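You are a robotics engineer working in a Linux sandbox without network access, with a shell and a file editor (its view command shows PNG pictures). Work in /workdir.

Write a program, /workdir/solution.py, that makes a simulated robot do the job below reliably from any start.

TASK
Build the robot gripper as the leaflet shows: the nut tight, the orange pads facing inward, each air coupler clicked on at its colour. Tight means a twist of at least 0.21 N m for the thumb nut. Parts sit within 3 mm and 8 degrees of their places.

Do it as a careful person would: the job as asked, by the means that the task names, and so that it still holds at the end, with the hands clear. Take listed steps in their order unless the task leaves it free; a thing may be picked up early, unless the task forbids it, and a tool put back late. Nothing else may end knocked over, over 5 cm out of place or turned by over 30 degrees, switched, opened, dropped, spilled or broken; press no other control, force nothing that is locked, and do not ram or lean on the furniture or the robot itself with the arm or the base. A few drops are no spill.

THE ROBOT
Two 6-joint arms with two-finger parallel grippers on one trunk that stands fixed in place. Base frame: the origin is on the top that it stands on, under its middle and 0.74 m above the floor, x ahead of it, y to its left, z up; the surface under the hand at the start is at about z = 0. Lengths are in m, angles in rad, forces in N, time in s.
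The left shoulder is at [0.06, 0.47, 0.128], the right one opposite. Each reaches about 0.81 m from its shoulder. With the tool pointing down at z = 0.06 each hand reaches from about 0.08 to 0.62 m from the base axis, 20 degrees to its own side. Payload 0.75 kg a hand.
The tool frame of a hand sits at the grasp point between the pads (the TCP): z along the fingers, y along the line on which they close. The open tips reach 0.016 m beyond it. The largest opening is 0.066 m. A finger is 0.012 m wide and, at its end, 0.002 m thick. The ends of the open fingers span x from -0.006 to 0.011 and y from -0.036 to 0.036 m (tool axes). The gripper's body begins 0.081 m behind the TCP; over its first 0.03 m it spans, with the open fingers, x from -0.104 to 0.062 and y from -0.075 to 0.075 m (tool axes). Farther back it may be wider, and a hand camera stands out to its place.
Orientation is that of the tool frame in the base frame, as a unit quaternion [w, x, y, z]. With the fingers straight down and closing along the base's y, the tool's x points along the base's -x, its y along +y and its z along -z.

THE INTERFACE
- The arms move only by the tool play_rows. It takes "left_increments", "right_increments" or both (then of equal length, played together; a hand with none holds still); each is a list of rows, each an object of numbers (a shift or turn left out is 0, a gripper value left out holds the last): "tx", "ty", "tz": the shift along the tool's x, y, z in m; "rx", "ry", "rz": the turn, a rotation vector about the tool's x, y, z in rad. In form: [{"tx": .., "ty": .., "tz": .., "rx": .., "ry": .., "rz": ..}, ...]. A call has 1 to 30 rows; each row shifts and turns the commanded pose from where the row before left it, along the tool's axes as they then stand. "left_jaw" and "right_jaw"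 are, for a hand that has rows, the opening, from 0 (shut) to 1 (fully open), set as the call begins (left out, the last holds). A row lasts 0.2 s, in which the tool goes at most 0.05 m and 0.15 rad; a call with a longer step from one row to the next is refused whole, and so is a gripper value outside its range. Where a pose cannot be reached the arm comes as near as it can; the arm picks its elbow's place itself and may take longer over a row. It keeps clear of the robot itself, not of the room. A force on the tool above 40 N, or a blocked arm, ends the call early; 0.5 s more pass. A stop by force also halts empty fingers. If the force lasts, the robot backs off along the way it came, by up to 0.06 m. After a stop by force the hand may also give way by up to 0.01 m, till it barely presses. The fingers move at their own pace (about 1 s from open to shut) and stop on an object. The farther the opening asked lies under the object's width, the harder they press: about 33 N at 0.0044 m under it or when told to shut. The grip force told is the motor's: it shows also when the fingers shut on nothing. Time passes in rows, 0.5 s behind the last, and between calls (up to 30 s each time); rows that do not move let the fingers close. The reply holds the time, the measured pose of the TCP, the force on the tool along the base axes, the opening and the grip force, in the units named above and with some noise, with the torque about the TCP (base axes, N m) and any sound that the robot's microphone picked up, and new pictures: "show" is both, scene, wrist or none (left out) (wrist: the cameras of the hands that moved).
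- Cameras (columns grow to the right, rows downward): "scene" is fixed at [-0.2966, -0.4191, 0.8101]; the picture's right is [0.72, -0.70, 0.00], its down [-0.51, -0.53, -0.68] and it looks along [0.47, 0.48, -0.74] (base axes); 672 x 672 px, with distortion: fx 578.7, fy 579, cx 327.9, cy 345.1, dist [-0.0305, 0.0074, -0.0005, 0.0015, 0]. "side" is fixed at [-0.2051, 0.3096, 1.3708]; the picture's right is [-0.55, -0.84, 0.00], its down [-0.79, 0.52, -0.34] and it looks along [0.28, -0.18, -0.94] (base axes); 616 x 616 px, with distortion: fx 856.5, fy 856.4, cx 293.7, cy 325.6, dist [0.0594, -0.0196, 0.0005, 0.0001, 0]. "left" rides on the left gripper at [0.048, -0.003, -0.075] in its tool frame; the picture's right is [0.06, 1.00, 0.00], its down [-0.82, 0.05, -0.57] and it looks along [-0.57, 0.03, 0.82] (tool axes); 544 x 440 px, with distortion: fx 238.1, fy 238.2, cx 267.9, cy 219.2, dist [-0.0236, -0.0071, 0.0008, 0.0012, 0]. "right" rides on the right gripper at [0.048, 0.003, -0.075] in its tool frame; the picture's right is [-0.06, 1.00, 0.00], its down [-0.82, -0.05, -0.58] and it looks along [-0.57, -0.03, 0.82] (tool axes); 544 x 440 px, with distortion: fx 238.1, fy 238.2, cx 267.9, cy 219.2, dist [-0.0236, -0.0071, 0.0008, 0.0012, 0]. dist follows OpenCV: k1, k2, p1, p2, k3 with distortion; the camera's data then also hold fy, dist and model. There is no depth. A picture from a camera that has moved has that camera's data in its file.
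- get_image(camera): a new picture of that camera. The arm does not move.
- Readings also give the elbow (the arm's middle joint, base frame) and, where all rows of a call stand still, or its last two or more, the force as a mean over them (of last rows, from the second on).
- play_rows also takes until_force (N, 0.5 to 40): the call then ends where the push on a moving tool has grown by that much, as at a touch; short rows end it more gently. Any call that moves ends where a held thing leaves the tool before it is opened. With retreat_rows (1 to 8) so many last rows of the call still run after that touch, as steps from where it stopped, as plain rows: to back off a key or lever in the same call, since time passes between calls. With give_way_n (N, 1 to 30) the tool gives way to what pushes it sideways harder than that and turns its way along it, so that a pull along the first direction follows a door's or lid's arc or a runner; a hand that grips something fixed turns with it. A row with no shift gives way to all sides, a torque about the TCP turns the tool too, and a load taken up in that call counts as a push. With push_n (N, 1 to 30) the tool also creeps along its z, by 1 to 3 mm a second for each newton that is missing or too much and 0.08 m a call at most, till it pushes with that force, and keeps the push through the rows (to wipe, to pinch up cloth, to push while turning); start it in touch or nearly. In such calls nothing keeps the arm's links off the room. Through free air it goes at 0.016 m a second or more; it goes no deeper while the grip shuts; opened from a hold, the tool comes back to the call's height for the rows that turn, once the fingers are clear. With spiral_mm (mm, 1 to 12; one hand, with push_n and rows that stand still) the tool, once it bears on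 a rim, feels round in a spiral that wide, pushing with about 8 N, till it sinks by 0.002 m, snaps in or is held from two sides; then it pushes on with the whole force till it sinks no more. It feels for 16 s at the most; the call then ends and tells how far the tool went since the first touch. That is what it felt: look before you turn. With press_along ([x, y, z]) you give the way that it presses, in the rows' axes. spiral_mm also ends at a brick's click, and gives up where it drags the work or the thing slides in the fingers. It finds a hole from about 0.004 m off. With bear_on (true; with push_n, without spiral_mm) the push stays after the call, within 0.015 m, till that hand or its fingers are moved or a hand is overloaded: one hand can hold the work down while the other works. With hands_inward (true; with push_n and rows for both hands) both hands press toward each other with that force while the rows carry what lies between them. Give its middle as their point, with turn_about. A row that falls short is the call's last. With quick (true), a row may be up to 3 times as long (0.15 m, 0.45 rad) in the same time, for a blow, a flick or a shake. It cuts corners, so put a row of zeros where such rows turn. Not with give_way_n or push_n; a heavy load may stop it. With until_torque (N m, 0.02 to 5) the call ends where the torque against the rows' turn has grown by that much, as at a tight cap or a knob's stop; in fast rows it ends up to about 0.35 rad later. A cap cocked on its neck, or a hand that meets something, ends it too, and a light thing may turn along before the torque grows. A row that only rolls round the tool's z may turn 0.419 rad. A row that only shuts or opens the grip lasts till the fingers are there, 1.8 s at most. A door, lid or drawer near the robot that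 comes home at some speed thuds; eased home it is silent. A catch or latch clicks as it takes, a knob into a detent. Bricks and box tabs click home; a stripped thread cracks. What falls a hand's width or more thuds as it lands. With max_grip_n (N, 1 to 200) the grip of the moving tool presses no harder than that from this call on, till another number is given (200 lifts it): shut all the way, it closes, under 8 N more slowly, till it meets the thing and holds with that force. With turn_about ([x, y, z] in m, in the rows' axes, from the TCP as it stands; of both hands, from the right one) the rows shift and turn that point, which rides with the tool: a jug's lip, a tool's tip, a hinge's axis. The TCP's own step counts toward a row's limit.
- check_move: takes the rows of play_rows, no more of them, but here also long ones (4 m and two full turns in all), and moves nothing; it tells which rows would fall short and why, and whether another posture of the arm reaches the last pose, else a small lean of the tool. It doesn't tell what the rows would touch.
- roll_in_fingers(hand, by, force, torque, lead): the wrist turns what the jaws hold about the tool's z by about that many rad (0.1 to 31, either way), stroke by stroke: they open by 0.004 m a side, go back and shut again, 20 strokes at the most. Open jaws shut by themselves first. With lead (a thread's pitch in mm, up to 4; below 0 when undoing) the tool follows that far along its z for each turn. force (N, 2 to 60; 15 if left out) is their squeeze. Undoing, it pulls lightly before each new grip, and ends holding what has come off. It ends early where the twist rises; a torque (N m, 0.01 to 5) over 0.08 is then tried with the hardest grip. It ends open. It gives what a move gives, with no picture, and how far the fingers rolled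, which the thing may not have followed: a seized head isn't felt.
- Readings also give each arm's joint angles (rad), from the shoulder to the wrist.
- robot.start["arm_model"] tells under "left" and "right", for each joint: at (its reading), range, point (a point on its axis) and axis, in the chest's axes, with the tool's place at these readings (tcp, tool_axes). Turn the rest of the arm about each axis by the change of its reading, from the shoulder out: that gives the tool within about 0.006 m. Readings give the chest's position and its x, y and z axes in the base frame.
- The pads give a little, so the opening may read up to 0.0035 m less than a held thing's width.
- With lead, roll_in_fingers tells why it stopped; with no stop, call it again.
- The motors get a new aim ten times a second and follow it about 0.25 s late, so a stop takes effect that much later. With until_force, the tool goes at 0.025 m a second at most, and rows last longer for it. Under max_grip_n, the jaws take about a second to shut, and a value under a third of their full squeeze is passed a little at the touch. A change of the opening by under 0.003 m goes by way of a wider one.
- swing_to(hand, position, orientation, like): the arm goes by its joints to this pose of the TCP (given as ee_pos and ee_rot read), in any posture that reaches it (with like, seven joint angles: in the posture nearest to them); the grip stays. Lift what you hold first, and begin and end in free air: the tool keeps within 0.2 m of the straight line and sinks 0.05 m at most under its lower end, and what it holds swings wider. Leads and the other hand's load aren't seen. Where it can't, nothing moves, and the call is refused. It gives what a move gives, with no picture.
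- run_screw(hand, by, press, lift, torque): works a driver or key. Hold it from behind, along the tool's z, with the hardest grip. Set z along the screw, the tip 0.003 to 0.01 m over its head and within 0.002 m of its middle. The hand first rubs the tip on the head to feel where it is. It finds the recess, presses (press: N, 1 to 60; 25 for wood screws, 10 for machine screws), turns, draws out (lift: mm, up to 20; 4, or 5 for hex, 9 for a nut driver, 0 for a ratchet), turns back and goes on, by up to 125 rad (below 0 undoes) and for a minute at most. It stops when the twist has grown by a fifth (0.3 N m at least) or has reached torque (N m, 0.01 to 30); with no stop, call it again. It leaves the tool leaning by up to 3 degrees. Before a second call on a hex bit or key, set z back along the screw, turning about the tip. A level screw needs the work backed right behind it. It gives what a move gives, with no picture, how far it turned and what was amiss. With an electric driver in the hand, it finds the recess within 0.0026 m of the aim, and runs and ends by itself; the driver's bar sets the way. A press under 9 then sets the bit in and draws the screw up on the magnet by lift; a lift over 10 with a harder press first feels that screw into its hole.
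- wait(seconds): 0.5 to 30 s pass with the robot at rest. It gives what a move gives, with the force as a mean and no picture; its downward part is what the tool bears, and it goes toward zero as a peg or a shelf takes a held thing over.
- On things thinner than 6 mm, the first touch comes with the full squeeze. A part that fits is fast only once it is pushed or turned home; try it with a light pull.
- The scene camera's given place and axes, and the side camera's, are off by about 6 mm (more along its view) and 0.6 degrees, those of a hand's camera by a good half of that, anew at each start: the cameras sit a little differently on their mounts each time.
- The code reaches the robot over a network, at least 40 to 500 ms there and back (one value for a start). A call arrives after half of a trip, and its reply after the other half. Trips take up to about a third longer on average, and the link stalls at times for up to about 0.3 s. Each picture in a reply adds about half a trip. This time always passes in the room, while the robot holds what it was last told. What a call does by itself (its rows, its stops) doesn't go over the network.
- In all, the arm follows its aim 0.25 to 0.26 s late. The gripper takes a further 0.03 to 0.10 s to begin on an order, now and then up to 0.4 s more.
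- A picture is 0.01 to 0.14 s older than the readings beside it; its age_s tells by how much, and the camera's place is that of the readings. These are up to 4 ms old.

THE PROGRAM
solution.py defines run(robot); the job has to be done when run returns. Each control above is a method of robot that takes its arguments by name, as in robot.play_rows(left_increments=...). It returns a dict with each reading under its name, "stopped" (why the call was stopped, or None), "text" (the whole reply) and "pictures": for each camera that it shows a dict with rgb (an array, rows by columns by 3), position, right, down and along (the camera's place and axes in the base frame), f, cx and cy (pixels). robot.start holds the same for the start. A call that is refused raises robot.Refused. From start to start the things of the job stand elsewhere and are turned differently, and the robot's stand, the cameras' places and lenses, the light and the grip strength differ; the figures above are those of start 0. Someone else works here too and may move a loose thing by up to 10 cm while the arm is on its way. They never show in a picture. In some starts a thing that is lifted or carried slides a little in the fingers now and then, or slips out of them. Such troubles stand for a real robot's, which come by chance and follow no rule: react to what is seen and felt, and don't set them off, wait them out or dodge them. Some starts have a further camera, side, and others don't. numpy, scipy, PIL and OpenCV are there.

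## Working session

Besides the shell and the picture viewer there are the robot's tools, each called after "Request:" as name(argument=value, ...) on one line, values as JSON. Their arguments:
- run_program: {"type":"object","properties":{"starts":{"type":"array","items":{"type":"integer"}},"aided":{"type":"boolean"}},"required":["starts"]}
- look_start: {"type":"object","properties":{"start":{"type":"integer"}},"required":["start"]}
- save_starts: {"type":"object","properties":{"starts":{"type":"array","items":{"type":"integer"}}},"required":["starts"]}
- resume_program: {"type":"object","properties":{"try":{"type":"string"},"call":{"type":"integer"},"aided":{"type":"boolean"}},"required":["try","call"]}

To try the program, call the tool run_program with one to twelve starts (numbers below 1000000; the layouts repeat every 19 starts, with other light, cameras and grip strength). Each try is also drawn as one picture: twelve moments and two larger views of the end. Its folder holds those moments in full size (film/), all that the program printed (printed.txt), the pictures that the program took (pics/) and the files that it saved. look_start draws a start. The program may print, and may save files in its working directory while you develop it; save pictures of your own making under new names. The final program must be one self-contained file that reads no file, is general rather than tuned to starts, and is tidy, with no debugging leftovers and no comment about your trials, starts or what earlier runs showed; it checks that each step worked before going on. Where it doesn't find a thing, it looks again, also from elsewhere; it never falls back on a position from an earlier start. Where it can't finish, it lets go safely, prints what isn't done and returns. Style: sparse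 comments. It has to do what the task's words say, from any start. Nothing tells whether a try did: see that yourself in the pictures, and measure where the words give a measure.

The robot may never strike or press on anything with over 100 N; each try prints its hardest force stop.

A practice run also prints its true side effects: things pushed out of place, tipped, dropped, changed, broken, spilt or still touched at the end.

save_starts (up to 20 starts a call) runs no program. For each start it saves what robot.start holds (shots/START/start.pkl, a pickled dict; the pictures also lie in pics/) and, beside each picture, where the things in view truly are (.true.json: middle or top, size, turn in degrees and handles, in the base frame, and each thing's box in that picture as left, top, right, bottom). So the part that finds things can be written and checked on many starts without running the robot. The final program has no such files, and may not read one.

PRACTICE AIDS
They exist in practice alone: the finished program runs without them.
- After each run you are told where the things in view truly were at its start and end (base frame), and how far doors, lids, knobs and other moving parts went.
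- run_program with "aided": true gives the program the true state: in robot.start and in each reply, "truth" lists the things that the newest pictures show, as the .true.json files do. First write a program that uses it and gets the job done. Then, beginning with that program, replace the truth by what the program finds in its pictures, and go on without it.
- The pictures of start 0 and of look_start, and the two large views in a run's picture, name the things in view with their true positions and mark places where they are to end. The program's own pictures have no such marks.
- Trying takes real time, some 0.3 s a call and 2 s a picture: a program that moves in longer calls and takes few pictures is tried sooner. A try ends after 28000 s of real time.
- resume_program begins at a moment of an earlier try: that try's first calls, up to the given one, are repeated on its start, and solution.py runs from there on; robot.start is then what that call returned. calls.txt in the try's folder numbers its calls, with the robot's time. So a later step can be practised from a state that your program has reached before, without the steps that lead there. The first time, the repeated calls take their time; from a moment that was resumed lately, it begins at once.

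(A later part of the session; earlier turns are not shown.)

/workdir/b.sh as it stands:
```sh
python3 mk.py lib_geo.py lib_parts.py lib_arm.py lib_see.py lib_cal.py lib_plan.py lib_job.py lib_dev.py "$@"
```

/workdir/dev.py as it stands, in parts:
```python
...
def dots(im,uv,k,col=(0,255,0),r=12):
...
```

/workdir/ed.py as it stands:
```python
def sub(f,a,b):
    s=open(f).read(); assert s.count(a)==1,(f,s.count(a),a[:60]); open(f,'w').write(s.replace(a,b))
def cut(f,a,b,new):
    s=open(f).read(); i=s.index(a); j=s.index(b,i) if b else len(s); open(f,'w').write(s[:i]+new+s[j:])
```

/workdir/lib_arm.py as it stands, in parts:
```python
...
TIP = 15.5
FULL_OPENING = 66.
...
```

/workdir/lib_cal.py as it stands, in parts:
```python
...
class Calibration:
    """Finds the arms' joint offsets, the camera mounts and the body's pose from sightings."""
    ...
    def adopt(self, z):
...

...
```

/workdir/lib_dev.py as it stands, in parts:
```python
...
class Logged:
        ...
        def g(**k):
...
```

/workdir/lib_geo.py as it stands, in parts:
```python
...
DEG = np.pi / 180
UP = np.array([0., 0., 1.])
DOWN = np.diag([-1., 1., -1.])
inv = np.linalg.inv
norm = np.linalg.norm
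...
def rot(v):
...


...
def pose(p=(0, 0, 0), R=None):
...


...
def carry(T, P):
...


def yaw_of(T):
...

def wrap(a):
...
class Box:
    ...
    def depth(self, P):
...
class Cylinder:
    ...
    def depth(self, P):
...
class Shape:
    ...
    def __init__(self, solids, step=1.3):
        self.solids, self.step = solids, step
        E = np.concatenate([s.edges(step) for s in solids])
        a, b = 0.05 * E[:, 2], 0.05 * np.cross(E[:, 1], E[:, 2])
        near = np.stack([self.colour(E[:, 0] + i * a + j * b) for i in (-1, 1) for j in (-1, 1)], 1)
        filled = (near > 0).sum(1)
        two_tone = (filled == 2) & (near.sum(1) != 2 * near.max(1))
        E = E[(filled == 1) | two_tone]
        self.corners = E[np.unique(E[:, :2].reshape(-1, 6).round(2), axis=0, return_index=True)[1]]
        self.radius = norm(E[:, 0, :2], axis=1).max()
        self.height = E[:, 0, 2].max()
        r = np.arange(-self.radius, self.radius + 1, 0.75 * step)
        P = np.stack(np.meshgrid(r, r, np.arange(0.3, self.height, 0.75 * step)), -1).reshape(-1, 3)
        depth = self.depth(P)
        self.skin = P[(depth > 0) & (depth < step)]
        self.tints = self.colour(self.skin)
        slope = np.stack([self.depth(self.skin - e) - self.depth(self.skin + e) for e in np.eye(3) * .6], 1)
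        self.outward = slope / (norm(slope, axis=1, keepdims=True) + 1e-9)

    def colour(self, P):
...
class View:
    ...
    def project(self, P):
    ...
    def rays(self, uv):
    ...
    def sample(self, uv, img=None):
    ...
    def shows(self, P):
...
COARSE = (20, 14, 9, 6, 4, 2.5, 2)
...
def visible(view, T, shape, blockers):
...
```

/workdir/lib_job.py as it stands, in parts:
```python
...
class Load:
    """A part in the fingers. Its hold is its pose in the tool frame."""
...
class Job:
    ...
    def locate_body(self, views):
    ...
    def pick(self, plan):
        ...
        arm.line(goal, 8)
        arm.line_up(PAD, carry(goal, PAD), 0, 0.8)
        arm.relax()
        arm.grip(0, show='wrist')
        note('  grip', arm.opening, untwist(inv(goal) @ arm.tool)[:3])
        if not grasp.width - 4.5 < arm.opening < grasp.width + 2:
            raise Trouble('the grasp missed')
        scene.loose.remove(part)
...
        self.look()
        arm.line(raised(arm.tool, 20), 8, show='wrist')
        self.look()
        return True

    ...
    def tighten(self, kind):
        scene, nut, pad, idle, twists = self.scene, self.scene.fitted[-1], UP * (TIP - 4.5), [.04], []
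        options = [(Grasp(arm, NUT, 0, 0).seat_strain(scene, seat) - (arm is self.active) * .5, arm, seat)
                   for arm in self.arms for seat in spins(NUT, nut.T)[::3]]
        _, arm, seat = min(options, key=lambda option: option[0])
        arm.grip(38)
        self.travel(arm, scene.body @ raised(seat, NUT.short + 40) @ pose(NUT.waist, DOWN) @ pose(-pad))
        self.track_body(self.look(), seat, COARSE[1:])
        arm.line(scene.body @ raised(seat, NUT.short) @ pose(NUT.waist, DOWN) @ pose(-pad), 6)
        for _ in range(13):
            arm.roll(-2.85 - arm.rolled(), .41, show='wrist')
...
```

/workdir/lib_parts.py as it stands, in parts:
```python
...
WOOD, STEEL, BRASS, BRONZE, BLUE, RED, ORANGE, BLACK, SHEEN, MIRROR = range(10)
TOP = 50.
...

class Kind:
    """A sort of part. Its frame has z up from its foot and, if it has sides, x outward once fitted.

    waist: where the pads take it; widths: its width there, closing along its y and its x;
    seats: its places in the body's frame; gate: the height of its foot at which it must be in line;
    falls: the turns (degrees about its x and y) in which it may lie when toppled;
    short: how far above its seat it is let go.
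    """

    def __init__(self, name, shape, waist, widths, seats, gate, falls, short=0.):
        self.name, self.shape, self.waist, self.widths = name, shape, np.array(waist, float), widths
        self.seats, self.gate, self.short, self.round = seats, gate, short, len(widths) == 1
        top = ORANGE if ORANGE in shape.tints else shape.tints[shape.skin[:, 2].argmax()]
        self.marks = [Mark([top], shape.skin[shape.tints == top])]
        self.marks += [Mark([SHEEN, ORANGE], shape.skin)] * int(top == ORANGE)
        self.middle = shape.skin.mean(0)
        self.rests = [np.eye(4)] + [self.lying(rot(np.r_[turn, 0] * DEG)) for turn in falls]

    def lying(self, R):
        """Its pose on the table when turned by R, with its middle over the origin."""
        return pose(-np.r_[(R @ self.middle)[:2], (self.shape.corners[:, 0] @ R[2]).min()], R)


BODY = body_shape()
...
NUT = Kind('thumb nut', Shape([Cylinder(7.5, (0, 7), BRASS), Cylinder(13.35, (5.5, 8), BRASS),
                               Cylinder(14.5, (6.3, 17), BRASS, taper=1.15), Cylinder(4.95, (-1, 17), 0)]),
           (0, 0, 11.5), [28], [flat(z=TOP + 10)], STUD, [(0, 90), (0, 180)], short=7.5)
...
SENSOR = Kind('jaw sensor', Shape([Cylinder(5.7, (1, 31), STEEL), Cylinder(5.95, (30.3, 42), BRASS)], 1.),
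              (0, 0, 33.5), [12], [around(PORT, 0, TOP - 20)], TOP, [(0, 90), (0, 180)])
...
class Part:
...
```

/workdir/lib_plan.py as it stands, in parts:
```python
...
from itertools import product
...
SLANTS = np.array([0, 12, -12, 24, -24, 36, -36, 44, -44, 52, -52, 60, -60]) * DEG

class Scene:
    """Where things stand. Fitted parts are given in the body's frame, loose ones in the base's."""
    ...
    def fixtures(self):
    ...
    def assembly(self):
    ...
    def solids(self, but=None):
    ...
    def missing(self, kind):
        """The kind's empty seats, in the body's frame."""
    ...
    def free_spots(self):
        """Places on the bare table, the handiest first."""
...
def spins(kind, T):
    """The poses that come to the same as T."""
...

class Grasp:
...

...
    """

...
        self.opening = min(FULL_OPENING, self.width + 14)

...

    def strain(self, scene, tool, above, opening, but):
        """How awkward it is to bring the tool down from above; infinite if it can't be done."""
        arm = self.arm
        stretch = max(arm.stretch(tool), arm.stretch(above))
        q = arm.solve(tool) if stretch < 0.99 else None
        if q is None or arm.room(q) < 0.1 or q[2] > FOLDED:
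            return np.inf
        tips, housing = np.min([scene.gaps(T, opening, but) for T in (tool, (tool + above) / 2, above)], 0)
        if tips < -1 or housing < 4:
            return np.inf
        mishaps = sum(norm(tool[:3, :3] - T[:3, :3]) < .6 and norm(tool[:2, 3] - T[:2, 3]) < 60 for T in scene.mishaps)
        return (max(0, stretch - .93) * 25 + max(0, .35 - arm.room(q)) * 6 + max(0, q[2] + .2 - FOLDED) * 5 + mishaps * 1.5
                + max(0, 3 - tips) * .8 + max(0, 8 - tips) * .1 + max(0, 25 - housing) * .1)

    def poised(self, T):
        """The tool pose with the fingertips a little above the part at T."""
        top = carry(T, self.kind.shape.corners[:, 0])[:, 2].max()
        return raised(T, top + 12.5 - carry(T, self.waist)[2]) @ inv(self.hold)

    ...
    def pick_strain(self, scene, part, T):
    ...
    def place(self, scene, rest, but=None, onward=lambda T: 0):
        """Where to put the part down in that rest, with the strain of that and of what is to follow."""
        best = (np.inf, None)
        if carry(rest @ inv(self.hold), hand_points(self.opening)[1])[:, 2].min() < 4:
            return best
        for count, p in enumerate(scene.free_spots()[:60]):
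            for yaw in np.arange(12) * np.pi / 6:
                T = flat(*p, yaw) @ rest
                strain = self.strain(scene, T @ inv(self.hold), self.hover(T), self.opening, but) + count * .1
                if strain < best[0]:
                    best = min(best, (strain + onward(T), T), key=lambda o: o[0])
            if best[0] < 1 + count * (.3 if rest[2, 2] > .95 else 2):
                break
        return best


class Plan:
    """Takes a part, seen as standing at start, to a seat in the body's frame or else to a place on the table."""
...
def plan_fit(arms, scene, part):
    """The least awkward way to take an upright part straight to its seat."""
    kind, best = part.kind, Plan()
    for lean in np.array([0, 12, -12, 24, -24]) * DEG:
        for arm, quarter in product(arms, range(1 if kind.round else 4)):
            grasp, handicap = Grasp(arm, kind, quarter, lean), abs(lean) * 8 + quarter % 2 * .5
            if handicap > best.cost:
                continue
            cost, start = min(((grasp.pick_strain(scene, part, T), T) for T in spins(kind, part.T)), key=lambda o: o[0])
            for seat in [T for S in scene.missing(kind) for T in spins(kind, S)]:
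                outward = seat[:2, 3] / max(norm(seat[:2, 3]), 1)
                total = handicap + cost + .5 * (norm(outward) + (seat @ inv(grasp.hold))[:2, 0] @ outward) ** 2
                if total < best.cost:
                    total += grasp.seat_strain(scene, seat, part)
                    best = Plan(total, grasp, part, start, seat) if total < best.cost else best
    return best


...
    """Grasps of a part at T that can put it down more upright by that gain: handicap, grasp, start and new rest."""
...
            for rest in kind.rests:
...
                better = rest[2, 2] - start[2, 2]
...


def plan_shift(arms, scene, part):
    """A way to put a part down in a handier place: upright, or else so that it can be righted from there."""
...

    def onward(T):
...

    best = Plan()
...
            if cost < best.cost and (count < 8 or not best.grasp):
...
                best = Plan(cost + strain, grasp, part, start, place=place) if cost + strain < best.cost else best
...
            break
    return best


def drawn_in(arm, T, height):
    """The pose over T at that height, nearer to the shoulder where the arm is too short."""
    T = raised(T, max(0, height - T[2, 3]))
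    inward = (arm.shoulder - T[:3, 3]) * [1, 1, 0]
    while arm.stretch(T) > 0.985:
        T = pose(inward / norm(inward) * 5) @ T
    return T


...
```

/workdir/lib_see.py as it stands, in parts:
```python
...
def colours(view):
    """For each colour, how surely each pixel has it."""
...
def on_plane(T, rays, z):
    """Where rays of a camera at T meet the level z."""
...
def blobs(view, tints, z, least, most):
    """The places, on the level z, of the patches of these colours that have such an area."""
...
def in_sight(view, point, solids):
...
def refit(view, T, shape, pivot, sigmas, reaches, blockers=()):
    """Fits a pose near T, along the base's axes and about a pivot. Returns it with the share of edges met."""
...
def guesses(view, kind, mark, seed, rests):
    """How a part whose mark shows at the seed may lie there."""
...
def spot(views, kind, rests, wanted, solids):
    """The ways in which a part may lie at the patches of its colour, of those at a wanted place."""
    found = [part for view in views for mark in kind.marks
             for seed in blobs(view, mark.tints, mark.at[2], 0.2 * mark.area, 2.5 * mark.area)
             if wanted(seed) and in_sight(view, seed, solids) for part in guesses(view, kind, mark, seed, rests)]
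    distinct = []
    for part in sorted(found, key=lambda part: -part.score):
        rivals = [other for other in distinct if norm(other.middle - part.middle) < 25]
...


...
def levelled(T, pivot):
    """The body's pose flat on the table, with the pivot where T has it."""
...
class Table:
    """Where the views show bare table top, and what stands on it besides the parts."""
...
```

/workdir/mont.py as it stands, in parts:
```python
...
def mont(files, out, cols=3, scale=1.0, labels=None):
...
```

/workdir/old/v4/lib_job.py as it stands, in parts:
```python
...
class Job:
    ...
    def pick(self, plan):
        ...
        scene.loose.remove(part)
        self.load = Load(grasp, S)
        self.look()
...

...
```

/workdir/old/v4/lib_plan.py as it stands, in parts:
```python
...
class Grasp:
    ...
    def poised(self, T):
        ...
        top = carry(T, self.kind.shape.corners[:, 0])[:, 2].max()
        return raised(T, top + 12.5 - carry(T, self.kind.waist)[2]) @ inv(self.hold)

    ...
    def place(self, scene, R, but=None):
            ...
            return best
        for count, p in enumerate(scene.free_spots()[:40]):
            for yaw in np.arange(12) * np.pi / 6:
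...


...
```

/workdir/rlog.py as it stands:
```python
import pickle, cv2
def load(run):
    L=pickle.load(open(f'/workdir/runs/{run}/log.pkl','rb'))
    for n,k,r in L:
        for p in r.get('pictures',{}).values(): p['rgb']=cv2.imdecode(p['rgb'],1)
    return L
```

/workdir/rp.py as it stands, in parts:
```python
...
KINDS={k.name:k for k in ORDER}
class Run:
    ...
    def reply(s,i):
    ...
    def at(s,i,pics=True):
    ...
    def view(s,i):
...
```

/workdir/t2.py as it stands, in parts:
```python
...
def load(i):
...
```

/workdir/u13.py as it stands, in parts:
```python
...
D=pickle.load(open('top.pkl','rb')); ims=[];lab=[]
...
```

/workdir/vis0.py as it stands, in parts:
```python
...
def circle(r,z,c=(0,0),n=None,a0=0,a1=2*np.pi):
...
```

```bash
cd /workdir && cat > p7.py <<'E'
from ed import *
cut('lib_plan.py','class Grasp:','    def strain','''class Grasp:
    """A hand on a part from one of its SIDES, leaning about the line on which it closes.

    cant: how far that line is tipped as the hand comes down; the part settles square between the pads.
    """

    def __init__(self, arm, kind, side, lean, cant=0.):
        self.arm, self.kind, self.side, self.lean = arm, kind, side, lean
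        self.waist, self.width = kind.waist, kind.widths[side % len(kind.widths)]
        if side > 3:
            self.waist, self.width = np.r_[kind.waist[:2], kind.shape.height / 2], kind.shape.height
        R = SIDES[side] @ DOWN @ rot([0, lean, 0]) @ rot([cant, 0, 0])
        shallow = min(4 * abs(np.sin(lean)), 1.5 + 2 * abs(np.cos(lean)))
        self.hold = pose((2, 0, TIP - 4.5 + shallow)) @ inv(pose(self.waist, R))
        self.opening = min(FULL_OPENING, self.width + 14)

    def square(self):
        return Grasp(self.arm, self.kind, self.side, self.lean)

''')
sub('lib_plan.py',"carry(T, self.kind.waist)[2]) @ inv(self.hold)","carry(T, self.waist)[2]) @ inv(self.hold)")
sub('lib_plan.py',"SLANTS = ","SIDES = [rot(np.array(turn) * np.pi / 2) for turn in (0 * UP, UP, 2 * UP, 3 * UP, (1, 0, 0), (-1, 0, 0))]\nSLANTS = ")
cut('lib_plan.py','def moves(','def drawn_in','''def moves(arms, kind, T, gain, cant=0.):
    """Grasps of a part at T that can put it down more upright by that gain: handicap, grasp, start and new rest."""
    for start, side in product(spins(kind, T), (0, 2, 4, 5) if kind.round else range(6)):
        up = start[2, :3] @ SIDES[side]
        for arm, slant in product(arms, SLANTS if abs(up[1]) < .72 else []):
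            lean = wrap(slant - np.arctan2(-up[0], up[2]))
            for rest in kind.rests:
                _, sideways, rise = rest[2, :3] @ SIDES[side] @ DOWN @ rot([0, lean, 0])
                better = rest[2, 2] - start[2, 2]
                if abs(sideways) < .3 and rise < -.54 and better > gain and (better > .2 or abs(slant) < .5):
                    handicap = abs(slant) + 12 * (1 - rest[2, 2]) + 3 * (side > 3) + 4 * abs(up[1])
                    yield handicap, Grasp(arm, kind, side, lean, cant), start, rest


def plan_shift(arms, scene, part):
    """A way to put a part down in a handier place: upright, or else so that it can be righted from there."""
    def picks(T, gain, cants):
        found = [(handicap + grasp.pick_strain(scene, part, start), grasp, start, rest)
                 for cant in cants for handicap, grasp, start, rest in moves(arms, part.kind, T, gain, cant * DEG)]
        return sorted((pick for pick in found if pick[0] < np.inf), key=lambda pick: pick[0])

    def onward(T):
        return 0 if T[2, 2] > .95 else min([pick[0] for pick in picks(T, .2, [0])], default=np.inf)

    best = Plan()
    for gain, cants in ((-.15, [0]), (-.15, [13, -13]), (-.15, [25, -25]), (-1.1, [0, 20, -20])):
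        for count, (cost, grasp, start, rest) in enumerate(picks(part.T, gain, cants)[:16]):
            if cost < best.cost and (count < 8 or not best.grasp):
                strain, place = grasp.square().place(scene, rest, part, onward)
                best = Plan(cost + strain, grasp, part, start, place=place) if cost + strain < best.cost else best
        if best.grasp:
            break
    return best


''')
sub('lib_job.py',"self.load = Load(grasp, S)","self.load = Load(grasp.square(), S)")
E
python3 p7.py; sh b.sh; sed -i "s/out+='%d,'%round(np.arccos(plan.place\[2,2\].clip(-1,1))\/DEG)/out+='%d%s%s,'%(round(np.arccos(plan.place[2,2].clip(-1,1))\/DEG),'e'*(plan.grasp.side>3),'c'*int(norm(plan.grasp.hold-plan.grasp.square().hold)>.01))/; s/xy=old.middle\[:2\]\*u+scene.body\[:2,3\]\*(1-u)+rng.normal(0,35,2)/xy=scene.body[:2,3]+rot(UP*u*6.3)[:2,0]*rng.uniform(68,125)/" w3.py; (timeout 570 python3 w3.py 1 50 > o1.txt & timeout 570 python3 w3.py 2 50 > o2.txt; wait); cat o1.txt o2.txt | sort | cut -c1-200
```

```text
('blue air coupler', 180) {'90,0,F': 2}
('blue air coupler', 90) {'90e,0,F': 2, '0,F': 3, '90,0,F': 2, 'X(L12 436,-67 d81)': 1}
('bronze ring', 90) {'0,F': 1, '90e,0,F': 1, '90,0,F': 2}
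('gripper finger', 105) {'X(L0 80,31 d74)': 1}
('gripper finger', 180) {'90,90,0,F': 1}
('gripper finger', 82) {'82,0,F': 1, '0,F': 1}
('gripper finger', 90) {'0,F': 5}
('jaw sensor', 180) {'90,0,F': 2}
('jaw sensor', 90) {'90,0,F': 2, '90e,0,F': 1}
('jaw slide', 106) {'90,0,F': 1}
('jaw slide', 110) {'90,0,F': 1, '90c,90,0,F': 1}
('jaw slide', 145) {'90,0,F': 2}
('jaw slide', 90) {'90,0,F': 3, '90,90,0,F': 1}
('piston', 180) {'X(L1 209,-18 d86)[25s]': 1, 'X(L5 213,-49 d107)[30s]': 1}
('piston', 90) {'0,F': 2}
('red air coupler', 180) {'90,0,F': 2}
('red air coupler', 90) {'0,F': 1, '90e,0,F': 1}
('thumb nut', 180) {'90,0,F': 2}
('thumb nut', 90) {'90,0,F': 1}
```

```bash
cd /workdir && cat > p8.py <<'E'
from ed import *
sub('lib_plan.py',"""        return 0 if T[2, 2] > .95 else min([pick[0] for pick in picks(T, .2, [0])], default=np.inf)

    best = Plan()
""","""        if T[2, 2] < .95 and T.tobytes() not in known:
            known[T.tobytes()] = min([pick[0] for pick in picks(T, .2, [0])], default=np.inf)
        return known.get(T.tobytes(), 0)

    best, known = Plan(), {}
""")
sub('lib_plan.py',"scene.free_spots()[:60]","scene.free_spots()[:40]")
E
python3 p8.py; sh b.sh; cat > w12.py <<'E'
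from rp import *
import rp
R=Run('015_start35'); job=Job(R.robot); cal=[n for n in R.notes if ' CAL ' in n]; Calibration(job.arms,np.eye(4)).adopt(np.array(eval(cal[-1].split(' CAL ')[1]))); A={a.side:a for a in job.arms}
idx=[int(n.split()[0]) for n in R.notes if ' SURVEY ' in n][:16]
views=[A[R.side(i)].view(R.reply(i)) for i in idx]; job.scene.table=Table(views); job.locate_body(views)
c=np.array([530,-276,21.]); k=SENSOR; m=k.marks[0]
print([ (T[:3,3].round(),b.lo,b.hi) for T,b in job.scene.table.clutter if b.depth(carry(inv(T),c))>-40])
for i,v in zip(idx,views):
    if v.shows(carry(inv(v.T),c)[None])[0]:
        S=[s for s in blobs(v,m.tints,m.at[2],.2*m.area,2.5*m.area) if norm(s[:2]-c[:2])<30]
        print(i,v.T[:3,3].round(),[(s.round(),in_sight(v,s,job.scene.fixtures()),['%.2f'%g.score for g in guesses(v,k,m,s,k.rests[:1])]) for s in S])
E
python3 w12.py; grep -E "STOCK [0-9][0-9]" runs/015_start35/notes.txt | cut -c1-80 | tail -3; (timeout 500 python3 w3.py 1 50 > o1.txt & timeout 500 python3 w3.py 2 50 > o2.txt; wait); cat o1.txt o2.txt | sort | grep -E "X|s\]|c,|,.*,.*,.*F" | cut -c1-200
```

```text
[]
23 [  75. -310.  313.] []
25 [  55. -132.  318.] []
27 [ 184. -130.  320.] []
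31 [ 286. -122.  290.] []
33 [ 294. -335.  289.] []
35 [ 318. -336.  320.] []
37 [ 192. -340.  314.] []
62 STOCK 16 12 cover(117,196)1.91 red(285,-313)1.86 blue(356,-273)1.77 ring(330,
541 STOCK 16 0 
576 STOCK 32 1 sensor(530,-268)2.10
('blue air coupler', 180) {'90,0,F': 2}
('blue air coupler', 180) {'90,0,F': 4, '180,90,90,0,F[119s]': 1}
('blue air coupler', 90) {'90e,0,F': 2, '0,F': 3, '90,0,F': 2, 'X(L12 436,-67 d81)': 1}
('blue air coupler', 90) {'X(L16 127,-12 d78)': 1, '90,0,F': 1}
('bronze ring', 90) {'0,F': 1, '90e,0,F': 1, '90,0,F': 2}
('bronze ring', 90) {'90e,0,F': 1}
('gripper finger', 105) {'90e,0,F': 1}
('gripper finger', 105) {'X(L0 80,31 d74)': 1}
('gripper finger', 180) {'180,90,0,F': 2, '105,0,F': 1, '180,90,0,F[20s]': 1}
('gripper finger', 180) {'90,90,0,F': 1}
('gripper finger', 82) {'82,0,F': 1, '0,F': 1}
('gripper finger', 82) {'82,0,F': 1, '0,F': 1}
('gripper finger', 90) {'90e,0,F': 2, '90,0,F': 1}
('jaw sensor', 180) {'90,0,F': 2}
('jaw sensor', 90) {'90,0,F': 1}
('jaw sensor', 90) {'90,0,F': 2, '90e,0,F': 1}
('jaw slide', 106) {'90,0,F': 1}
('jaw slide', 106) {'90,0,F': 3}
('jaw slide', 110) {'90,0,F': 1, '90c,90,0,F': 1}
('jaw slide', 110) {'90c,0,F': 1, '90,0,F': 1}
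('jaw slide', 145) {'90,0,F': 2}
('jaw slide', 145) {'90c,0,F': 1}
('jaw slide', 90) {'90,0,F': 3, '0,F': 3, '90e,0,F': 1}
('jaw slide', 90) {'90,0,F': 3, '90,90,0,F': 1}
('piston', 122) {'90,0,F': 1}
('piston', 180) {'X(L1 209,-18 d86)[22s]': 1, 'X(L5 213,-49 d107)[29s]': 1}
('piston', 180) {'X(L4 134,-44 d110)[30s]': 1, 'X(L4 215,143 d97)[23s]': 1, 'X(L14 351,-170 d81)': 1}
('red air coupler', 180) {'90,0,F': 2}
('red air coupler', 180) {'90,0,F': 3}
('red air coupler', 90) {'0,F': 1, '90e,0,F': 1}
('red air coupler', 90) {'0,F': 2, '90ec,0,F': 1}
('thumb nut', 180) {'90,0,F': 2}
('thumb nut', 180) {'90,0,F': 3}
('thumb nut', 90) {'90,0,F': 1, '0,F': 1}
('thumb nut', 90) {'90,0,F': 1}
```

```bash
cd /workdir && cat >> w12.py <<'E'
from dev import mont
ims=[]
for i,v in zip(idx,views):
    if v.shows(carry(inv(v.T),c)[None])[0]:
        u,w=v.project(carry(inv(v.T),c+[0,6,10])); f=lambda im:cv2.resize(cv2.getRectSubPix(im,(50,50),(float(u),float(w))),None,fx=4,fy=4,interpolation=cv2.INTER_NEAREST)
        C=colours(v); ims.append(np.vstack([f(v.img.astype(np.uint8))[...,::-1],f((np.dstack([C[WOOD],C[BRASS],C[BRONZE]+C[ORANGE]])*255).astype(np.uint8))]))
        mask=(C[BRASS]>.5).astype(np.uint8); n,lab,st,mid=cv2.connectedComponentsWithStats(mask); j=norm(mid-[u,w],axis=1).argmin(); ray=v.rays(mid[j]); P=on_plane(v.T,ray,m.at[2])[0]
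        print(i,st[j,4],'area %.0f of %.0f'%(st[j,4]*(carry(inv(v.T),P)[2]/238)**2/norm(ray),m.area),'steep %.2f'%((v.T[2,3]-m.at[2])/norm(P-v.T[:3,3])),P.round())
mont(ims,'v/a.png',7,1)
E
python3 w12.py | tail -7
```

```text
23 70 area 297 of 88 steep 0.52 [ 532. -276.   36.]
25 71 area 307 of 88 steep 0.50 [ 528. -278.   36.]
27 85 area 270 of 88 steep 0.61 [ 525. -274.   36.]
31 157 area 249 of 88 steep 0.67 [ 524. -269.   36.]
33 148 area 253 of 88 steep 0.72 [ 530. -268.   36.]
35 120 area 254 of 88 steep 0.79 [ 530. -270.   36.]
37 91 area 277 of 88 steep 0.63 [ 531. -273.   36.]
```

View /workdir/v/a.png

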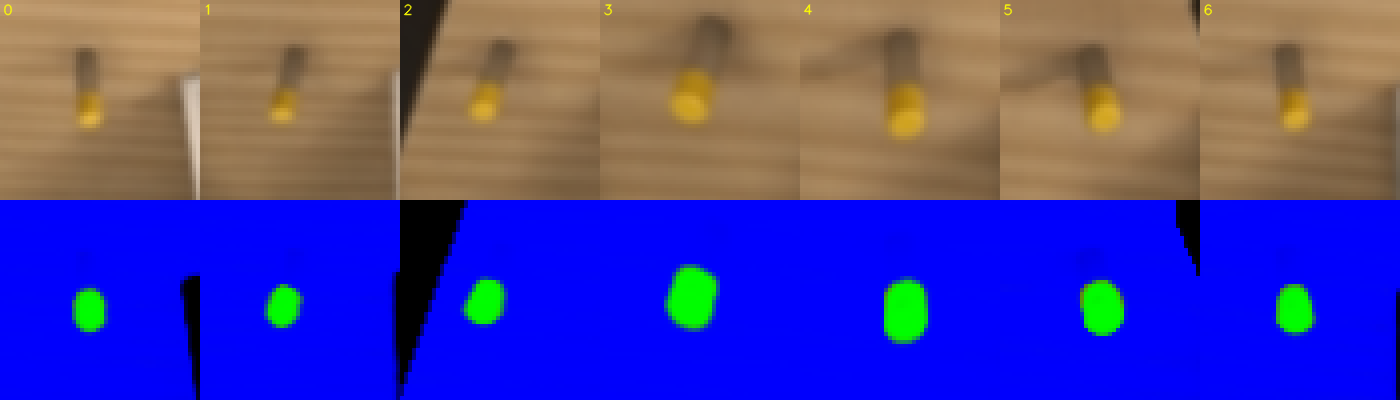

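```bash
cd /workdir && cat > p9.py <<'E'
from ed import *
sub('lib_see.py',"0.2 * mark.area, 2.5 * mark.area)","0.2 * mark.area, 2.5 * mark.area + 200)")
cut('lib_plan.py','class Grasp:','    def strain','''class Grasp:
    """A hand on one of a part's handles, leaning about the line on which it closes.

    cant: how far that line is tipped as the hand comes down; the part settles square between the pads.
    """

    def __init__(self, arm, kind, handle, lean, cant=0.):
        self.arm, self.kind, self.handle, self.lean, self.width = arm, kind, handle, lean, handle.width
        shallow = min(4 * abs(np.sin(lean)), 1.5 + 2 * abs(np.cos(lean)))
        R = handle.R @ DOWN @ rot([0, lean, 0]) @ rot([cant, 0, 0])
        self.hold = pose((2, 0, TIP - 4.5 + shallow)) @ inv(pose(handle.at, R))
        self.opening = min(FULL_OPENING, self.width + 14)

    def square(self):
        return Grasp(self.arm, self.kind, self.handle, self.lean)

''')
sub('lib_plan.py',"carry(T, self.waist)[2]) @ inv(self.hold)","carry(T, self.handle.at)[2]) @ inv(self.hold)")
cut('lib_plan.py',"SIDES = ","SLANTS = ","")
cut('lib_plan.py',"    for start, side in product(spins","def plan_shift",'''    for start, handle in product(spins(kind, T), kind.handles):
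        up = start[2, :3] @ handle.R
        for arm, slant in product(arms, SLANTS if abs(up[1]) < .72 else []):
            lean = wrap(slant - np.arctan2(-up[0], up[2]))
            for rest in kind.rests:
                _, sideways, rise = rest[2, :3] @ handle.R @ DOWN @ rot([0, lean, 0])
                better = rest[2, 2] - start[2, 2]
                if abs(sideways) < .3 and rise < -.54 and better > gain and (better > .2 or abs(slant) < .5):
                    handicap = handle.handicap + abs(slant) + 12 * (1 - rest[2, 2]) + 4 * abs(up[1])
                    yield handicap, Grasp(arm, kind, handle, lean, cant), start, rest


''')
sub('lib_plan.py',"""        for arm, quarter in product(arms, range(1 if kind.round else 4)):
            grasp, handicap = Grasp(arm, kind, quarter, lean), abs(lean) * 8 + quarter % 2 * .5""",
"""        for arm, handle in product(arms, kind.handles[:1 if kind.round else 4]):
            grasp, handicap = Grasp(arm, kind, handle, lean), abs(lean) * 8 + handle.handicap""")
sub('lib_job.py',"Grasp(arm, NUT, 0, 0)","Grasp(arm, NUT, NUT.handles[0], 0)")
sub('lib_parts.py',"class Kind:",'''class Handle:
    """A place where the pads can take a part, closing along the y of the axes that this turn gives."""

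    def __init__(self, at, turn, width, handicap):
        self.at, self.R, self.width, self.handicap = np.array(at, float), rot(np.array(turn) * DEG), width, handicap


class Kind:''')
sub('lib_parts.py',"""        self.middle = shape.skin.mean(0)
""","""        self.middle = shape.skin.mean(0)
        self.handles = [Handle(waist, UP * 90 * i, widths[i % len(widths)], i % 2 * .5) for i in range(0, 4, 1 + self.round)]
        self.handles += [Handle((*waist[:2], shape.height / 2), (a, 0, 0), shape.height, 3) for a in (90, -90)]
        corners = shape.corners[:, 0]
        self.handles += [Handle((0, 0, 6), UP * a, np.ptp(corners[corners[:, 2] < 12, 1]), 4) for a in (0, 180)]
""")
E
python3 p9.py; cat > lib_perch.py <<'E'
from lib_see import *


class Evidence:
    """The edges and colours in a view that the assembly doesn't account for."""

    def __init__(self, view, solids, kind):
        self.view, size = view, view.covered.shape
        known, same = np.zeros(size, np.uint8), np.zeros(size, np.uint8)
        placed = [(inv(view.T) @ T, shape, -.12) for T, shape in solids]
        for T, shape, _ in placed:
            for u, v in view.project(carry(T, visible(view, T, shape, placed)[:, 0])).round().astype(int):
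                cv2.circle(known, (u, v), 3, 1, -1)
            for u, v in view.project(carry(T, shape.skin[np.isin(shape.tints, kind.shape.tints)])).round().astype(int):
                cv2.circle(same, (u, v), 3, 1, -1)
        g = sum((cv2.Sobel(layer, -1, 1, 0) + 1j * cv2.Sobel(layer, -1, 0, 1)) ** 2 for layer in cv2.split(view.img)) / 64
        g = g / (np.abs(g) + 64) * (1 - .8 * known) * (view.covered == 0)
        self.edges = np.dstack([g.real, g.imag]).astype(np.float32)
        self.tints = np.unique(kind.shape.tints)
        layers = [colours(view)[SHEEN if tint == BLACK else tint] * (tint == BLACK) * .0 + colours(view)[tint] for tint in self.tints]
        self.colours = np.dstack([layer * (1 - .6 * same) for layer in layers] + [same * 0]).astype(np.float32)

    def score(self, shape, R, p, blur):
        view = self.view
        into = inv(view.T).astype(np.float32)
        R, p = into[:3, :3] @ R, carry(into, p)

        def placed(P):
            return P.astype(np.float32) @ R.transpose(0, 2, 1) + p[:, None]

        eye = -np.einsum('nij,ni->nj', R, p) / norm(p, axis=1, keepdims=True)
        E = shape.corners[np.linspace(0, len(shape.corners) - 1, 60).astype(int)]
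        uv = view.project(placed(E[:, 0]))
        t = (view.project(placed(E[:, 0] + E[:, 1])) - uv) @ [1, 1j]
        g = view.sample(uv, cv2.GaussianBlur(self.edges, (0, 0), blur)) @ [1, 1j]
        facing = eye @ shape.normals(E[:, 0]).T > -.6
        edges = (facing * -(g * np.conj(t / (np.abs(t) + 1e-6)) ** 2).real).mean(1) * (1 + blur)
        some = np.linspace(0, len(shape.skin) - 1, 70).astype(int)
        seen = view.sample(view.project(placed(shape.skin[some])), cv2.GaussianBlur(self.colours, (0, 0), blur))
        facing = np.maximum(eye @ shape.outward[some].T, 0)
        own = seen[:, np.arange(70), np.searchsorted(self.tints, shape.tints[some])]
        return edges + (facing * (own + seen.sum(2))).sum(1) / facing.sum(1) / 2


def find_perched(views, kind, solids, seats, log=None):
    """Searches for a part that lies anyhow on the assembly, by breeding from the best of many random poses."""
    random, shape, centre = np.random.default_rng(0), kind.shape, solids[0][0][:3, 3]
    evidence = [Evidence(view, solids, kind) for view in views]
    heights = np.zeros((200, 200))
    for T, solid in solids:
        P = carry(T, solid.skin) - centre
        np.maximum.at(heights, tuple((P[:, :2] / 2 + 100.5).astype(int).T), P[:, 2])
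    heights = cv2.morphologyEx(heights, cv2.MORPH_CLOSE, np.ones((2, 2)))
    points = shape.skin[::len(shape.skin) // 150]

    def lift(R, p):
        P = points @ R.transpose(0, 2, 1) + p[:, None] - centre
        cells = np.clip(P[..., :2] / 2 + 100.5, 0, 199).astype(int)
        return (heights[cells[..., 0], cells[..., 1]] - P[..., 2]).max(1)

    n = 30000
    R = Rotation.random(n, random_state=random).as_matrix()
    rests = np.array([T[:3, :3] for T in kind.rests + kind.rests[:1] * len(kind.rests)])
    R[::2] = Rotation.from_rotvec(np.outer(random.uniform(0, 2 * np.pi, n // 2), UP)).as_matrix() @ rests[random.integers(len(rests), size=n // 2)]
    spots = 62 * np.sqrt(random.uniform(size=n)) * np.exp(2j * np.pi * random.uniform(size=n))
    p = centre + np.c_[spots.real, spots.imag, np.zeros(n)] - R @ kind.middle
    p[:, 2] += lift(R, p)
    for i, T in enumerate(seats):
        R[i], p[i] = T[:3, :3], T[:3, 3]
    for step, (blur, spread) in enumerate(zip(np.geomspace(4, 1, 12), np.geomspace(4, .4, 12))):
        gap = lift(R, p)
        score = np.mean([e.score(shape, R.astype(np.float32), p.astype(np.float32), blur) for e in evidence], 0)
        score -= .02 * np.maximum(0, -gap - 2) + .004 * np.clip(gap - 2, 0, 15)
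        order = np.argsort(-score)
        middles = p + R @ kind.middle
        keys = np.c_[middles / 8, R[:, :, 2] * 2, R[:, :, 0] * 2 * (not kind.round)][order].round()
        best = order[np.sort(np.unique(keys, axis=0, return_index=True)[1])[:int(400 * .72 ** step)]]
        if log: log(step, pose(p[best[0]], R[best[0]]), score[best[0]])
        result = Part(kind, pose(p[best[0]], R[best[0]]), score[best[0]])
        parents = np.repeat(best, 4000 // len(best))
        new = random.uniform(size=(len(parents), 1)) * (np.diff(parents, prepend=-1) != 0)[:, None] * spread * 1.5
        R = Rotation.from_rotvec(random.normal(size=(len(parents), 3)) * new * .05).as_matrix() @ R[parents]
        p = middles[parents] + random.normal(size=(len(parents), 3)) * new * [1, 1, .6] - R @ kind.middle
    return result
E
python3 - <<'E'
from ed import *
sub('lib_geo.py',"""        slope = np.stack([self.depth(self.skin - e) - self.depth(self.skin + e) for e in np.eye(3) * .6], 1)
        self.outward = slope / (norm(slope, axis=1, keepdims=True) + 1e-9)
""","""        self.outward = self.normals(self.skin)

    def normals(self, P):
        slope = np.stack([self.depth(P - e) - self.depth(P + e) for e in np.eye(3) * .6], 1)
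        return slope / (norm(slope, axis=1, keepdims=True) + 1e-9)
""")
sub('b.sh','lib_see.py ','lib_see.py lib_perch.py ')
E
sh b.sh; cat > w13.py <<'E'
from rp import *
from u13 import mk
from dev import mont,dots
import time
def centre(k,T):
    P=k.shape.corners[:,0]; return carry(T,(P.min(0)+P.max(0))/2)
ims=[];lab=[]; D=pickle.load(open('perch.pkl','rb'))
for j in map(int,sys.argv[2:]):
    run,name,fitted,body,t,V=D[j]; k=KINDS[name]; V=list(map(mk,V)); n=len(V); V=V[:4]
    sc=Scene([]); sc.body=body; sc.fitted=[Part(KINDS[a],T) for a,T in fitted]
    T,share=refit(V[0],body,BODY,carry(body,UP*TOP),(15,15,1,.003,.003,.1),COARSE,sc.assembly()[1:]); sc.body=levelled(T,UP*TOP)
    t0=time.process_time(); p=find_perched(V,k,sc.assembly(),[sc.body@S for S in sc.missing(k)])
    c=np.array(t['centre'])*1e3
    print(j,name,n,'body %.2f'%share,'score %.2f'%p.score,'err',(centre(k,p.T)-c).round(1),'tilt %d/%d yaw %d/%d'%(np.arccos(p.T[2,2].clip(-1,1))/DEG,t['tilt'],yaw_of(p.T)/DEG,t['yaw']),'%.0fs'%(time.process_time()-t0),flush=True)
    for v in V[:1]+V[2:3]:
        im=cv2.resize(v.img.astype(np.uint8)[...,::-1],None,fx=2,fy=2); dots(im,v.project(carry(inv(v.T)@p.T,visible(v,inv(v.T)@p.T,k.shape,[])[:,0])),2,r=14)
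        u,w=v.project(carry(inv(v.T),c))*2; ims.append(cv2.getRectSubPix(im,(280,280),(float(u),float(w)))); lab.append(str(j))
pickle.dump((ims,lab),open('im%s.pkl'%sys.argv[1],'wb'))
E
cat > w13.sh <<'E'
python3 w13.py 0 0 1 2 3 > o1.txt 2>&1 & python3 w13.py 1 4 5 6 7 8 > o2.txt 2>&1; wait; cat o1.txt o2.txt
python3 -c "
import pickle; from mont import mont
a,b=[pickle.load(open('im%d.pkl'%i,'rb')) for i in (0,1)]; mont(a[0]+b[0],'v/a.png',6,1,a[1]+b[1])"
E
sh w13.sh
```

```text
0 jaw slide 8 body 0.77 score 0.90 err [ 4.6  0.4 -1.3] tilt 4/0 yaw -141/-142 8s
1 gripper finger 8 body 0.70 score 1.11 err [-0.9  2.1  1.7] tilt 107/97 yaw 68/-89 8s
2 gripper finger 6 body 0.80 score 1.06 err [ 3.4 -8.6 -6.6] tilt 60/52 yaw -151/14 8s
3 gripper finger 4 body 0.74 score 0.99 err [ 4.5  2.1 -0.9] tilt 87/83 yaw 92/92 8s
4 jaw slide 8 body 0.83 score 0.58 err [-3.9 -0.6 -1.9] tilt 7/0 yaw -72/-81 8s
5 piston 8 body 0.75 score 0.98 err [ 1.2 -2.1 -2.6] tilt 174/180 yaw 72/169 9s
6 bronze ring 8 body 0.80 score 1.45 err [ 1.   0.1 -0.6] tilt 5/0 yaw -5/-87 7s
7 gripper finger 4 body 0.66 score 0.96 err [ 0.3 -0.8 -1.9] tilt 2/0 yaw 172/151 9s
8 gripper finger 2 body 0.70 score 1.10 err [ 7.2 -2.4 -2.9] tilt 28/16 yaw 97/112 5s
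```

View /workdir/v/a.png

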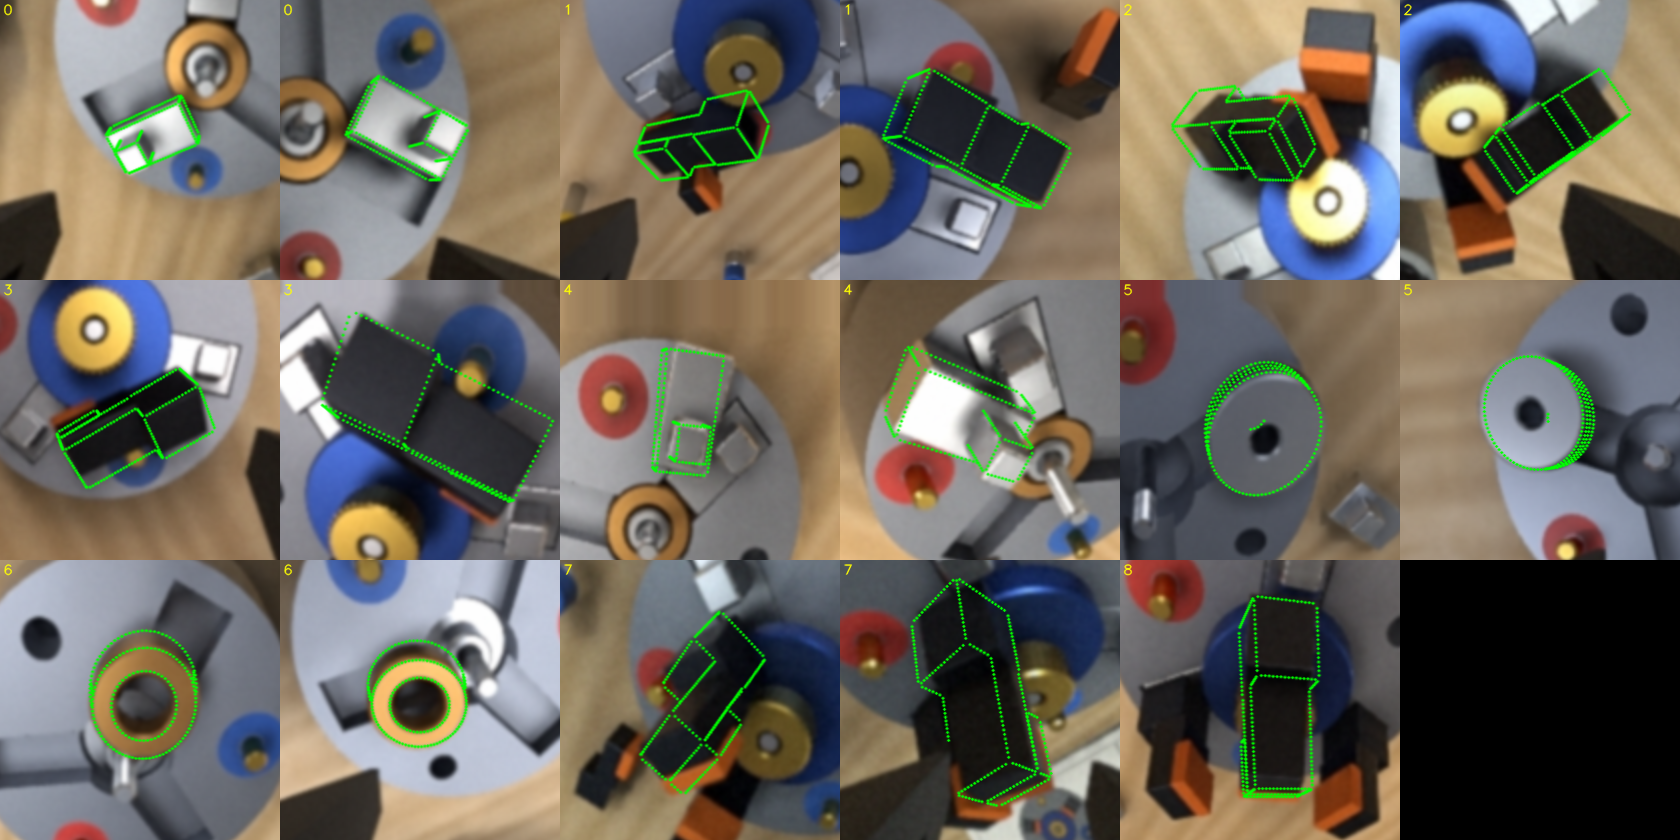

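```bash
cd /workdir && cat > lib_perch.py <<'E'
from lib_see import *


class Evidence:
    """What a view shows of a part's colours and of edges that the assembly doesn't account for."""

    def __init__(self, view, solids, shape):
        self.view, self.shape, self.tints = view, shape, np.unique(shape.tints)
        explained, alike = np.zeros((2,) + view.covered.shape, np.uint8)
        placed = [(inv(view.T) @ T, solid, -.12) for T, solid in solids]
        for T, solid, _ in placed:
            for mask, P in ((explained, visible(view, T, solid, placed)[:, 0]),
                            (alike, solid.skin[np.isin(solid.tints, self.tints)])):
                for u, v in view.project(carry(T, P)).round().astype(int):
                    cv2.circle(mask, (u, v), 3, 1, -1)
        g = sum((cv2.Sobel(layer, -1, 1, 0) + 1j * cv2.Sobel(layer, -1, 0, 1)) ** 2 for layer in cv2.split(view.img))
        g *= (1 - .8 * explained) * (view.covered == 0) / (np.abs(g) + 64 ** 2)
        self.edges = np.dstack([g.real, g.imag]).astype(np.float32)
        layers = [colours(view)[tint] for tint in self.tints]
        layers = [np.minimum((layer + .7 * (sum(layers) - layer)) * 2 - 1, 1 - alike) * (view.covered == 0) for layer in layers]
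        self.colours = np.dstack(layers + layers[:1]).astype(np.float32)

    def score(self, R, p, blur):
        """How well each of many poses agrees with it."""
        def pixels(P):
            return view.project(P.astype(np.float32) @ R.transpose(0, 2, 1) + p[:, None])

        view, shape, into = self.view, self.shape, inv(self.view.T)
        R, p = (into[:3, :3] @ R).astype(np.float32), carry(into, p).astype(np.float32)
        eye = -np.einsum('nij,ni->nj', R, p) / norm(p, axis=1, keepdims=True)
        E = shape.corners[np.linspace(0, len(shape.corners) - 1, 90).astype(int)]
        uv = pixels(E[:, 0])
        along = np.exp(1j * np.angle((pixels(E[:, 0] + E[:, 1]) - uv) @ [1, 1j]))
        across = -(view.sample(uv, cv2.GaussianBlur(self.edges, (0, 0), blur)) @ [1, 1j] / along ** 2).real
        some = np.linspace(0, len(shape.skin) - 1, 90).astype(int)
        seen = view.sample(pixels(shape.skin[some]), cv2.GaussianBlur(self.colours, (0, 0), blur))
        seen = seen[:, np.arange(90), np.searchsorted(self.tints, shape.tints[some])]
        return ((1 + blur) * across * (eye @ shape.normals(E[:, 0]).T > -.6)
                + 4 * seen * np.maximum(eye @ shape.outward[some].T, 0)).mean(1)


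def find_perched(views, kind, solids, seats):
    """Searches for a part that lies anyhow on the assembly, by varying the best of many random poses."""
    def cells(P):
        return tuple(np.moveaxis(np.clip((P - centre)[..., :2] / 2 + 100.5, 0, 199).astype(int), -1, 0))

    def sunk(R, p):
        P = kind.shape.skin[::len(kind.shape.skin) // 150] @ R.transpose(0, 2, 1) + p[:, None]
        return (heights[cells(P)] - P[..., 2]).max(1)

    random, centre, heights, n = np.random.default_rng(0), solids[0][0][:3, 3], np.zeros((200, 200)), 30000
    evidence = [Evidence(view, solids, kind.shape) for view in views]
    P = np.concatenate([carry(T, solid.skin) for T, solid in solids])
    np.maximum.at(heights, cells(P), P[:, 2])
    rests = random.choice([T[:3, :3] for T in kind.rests + kind.rests[:1] * len(kind.rests)], n // 2)
    R = np.r_[Rotation.from_rotvec(np.outer(random.uniform(-np.pi, np.pi, n // 2), UP)).as_matrix() @ rests,
              Rotation.from_quat(random.normal(size=(n // 2, 4))).as_matrix()]
    spots = 62 * np.sqrt(random.uniform(size=n)) * np.exp(2j * np.pi * random.uniform(size=n))
    p = centre + np.c_[spots.real, spots.imag, np.zeros(n)] - R @ kind.middle
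    p[:, 2] += sunk(R, p)
    R, p = np.r_[R, [T[:3, :3] for T in seats]], np.r_[p, [T[:3, 3] for T in seats]]
    for blur, spread, count in np.geomspace((4, 5, 500), (1, .5, 4), 24):
        depth, middles = sunk(R, p), p + R @ kind.middle
        score = np.mean([one.score(R, p, blur) for one in evidence], 0) - .02 * np.maximum(0, -depth - 3)
        order = np.argsort(-score)
        keys = np.c_[middles / 12, R[:, :, 2] * 1.2, R[:, :, 0] * 1.2 * (not kind.round)][order].round()
        best = order[np.sort(np.unique(keys, axis=0, return_index=True)[1])[:int(count)]]
        found = Part(kind, pose(p[best[0]], R[best[0]]), score[best[0]])
        parents = np.repeat(best, 4000 // len(best))
        sizes = (spread * random.uniform(size=len(parents)) * (np.diff(parents, prepend=-1) == 0))[:, None]
        R = Rotation.from_rotvec(random.normal(size=(len(parents), 3)) * sizes * .06).as_matrix() @ R[parents]
        p = middles[parents] + random.normal(size=(len(parents), 3)) * sizes - R @ kind.middle
    return found
E
sh b.sh; sh w13.sh
```

```text
0 jaw slide 8 body 0.77 score 0.50 err [ 4.8  1.  -1. ] tilt 2/0 yaw -139/-142 19s
1 gripper finger 8 body 0.70 score 1.44 err [-0.9 -0.7 -0.8] tilt 96/97 yaw -84/-89 20s
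2 gripper finger 6 body 0.80 score 1.20 err [ 0.8 -0.9  1. ] tilt 118/52 yaw 31/14 23s
3 gripper finger 4 body 0.74 score 1.38 err [ 4.4 -1.   0.1] tilt 84/83 yaw 90/92 22s
4 jaw slide 8 body 0.83 score 0.36 err [ 19.2 -69.3 -29.3] tilt 143/0 yaw -62/-81 20s
5 piston 8 body 0.75 score 0.77 err [ 1.5 -2.1  1.7] tilt 168/180 yaw 19/169 20s
6 bronze ring 8 body 0.80 score 1.27 err [1.1 0.7 0.1] tilt 2/0 yaw -23/-87 23s
7 gripper finger 4 body 0.66 score 0.90 err [ -2.4  -0.9 -13.7] tilt 171/0 yaw 126/151 20s
8 gripper finger 2 body 0.70 score 1.29 err [5.  0.4 0.9] tilt 26/16 yaw 112/112 13s
```

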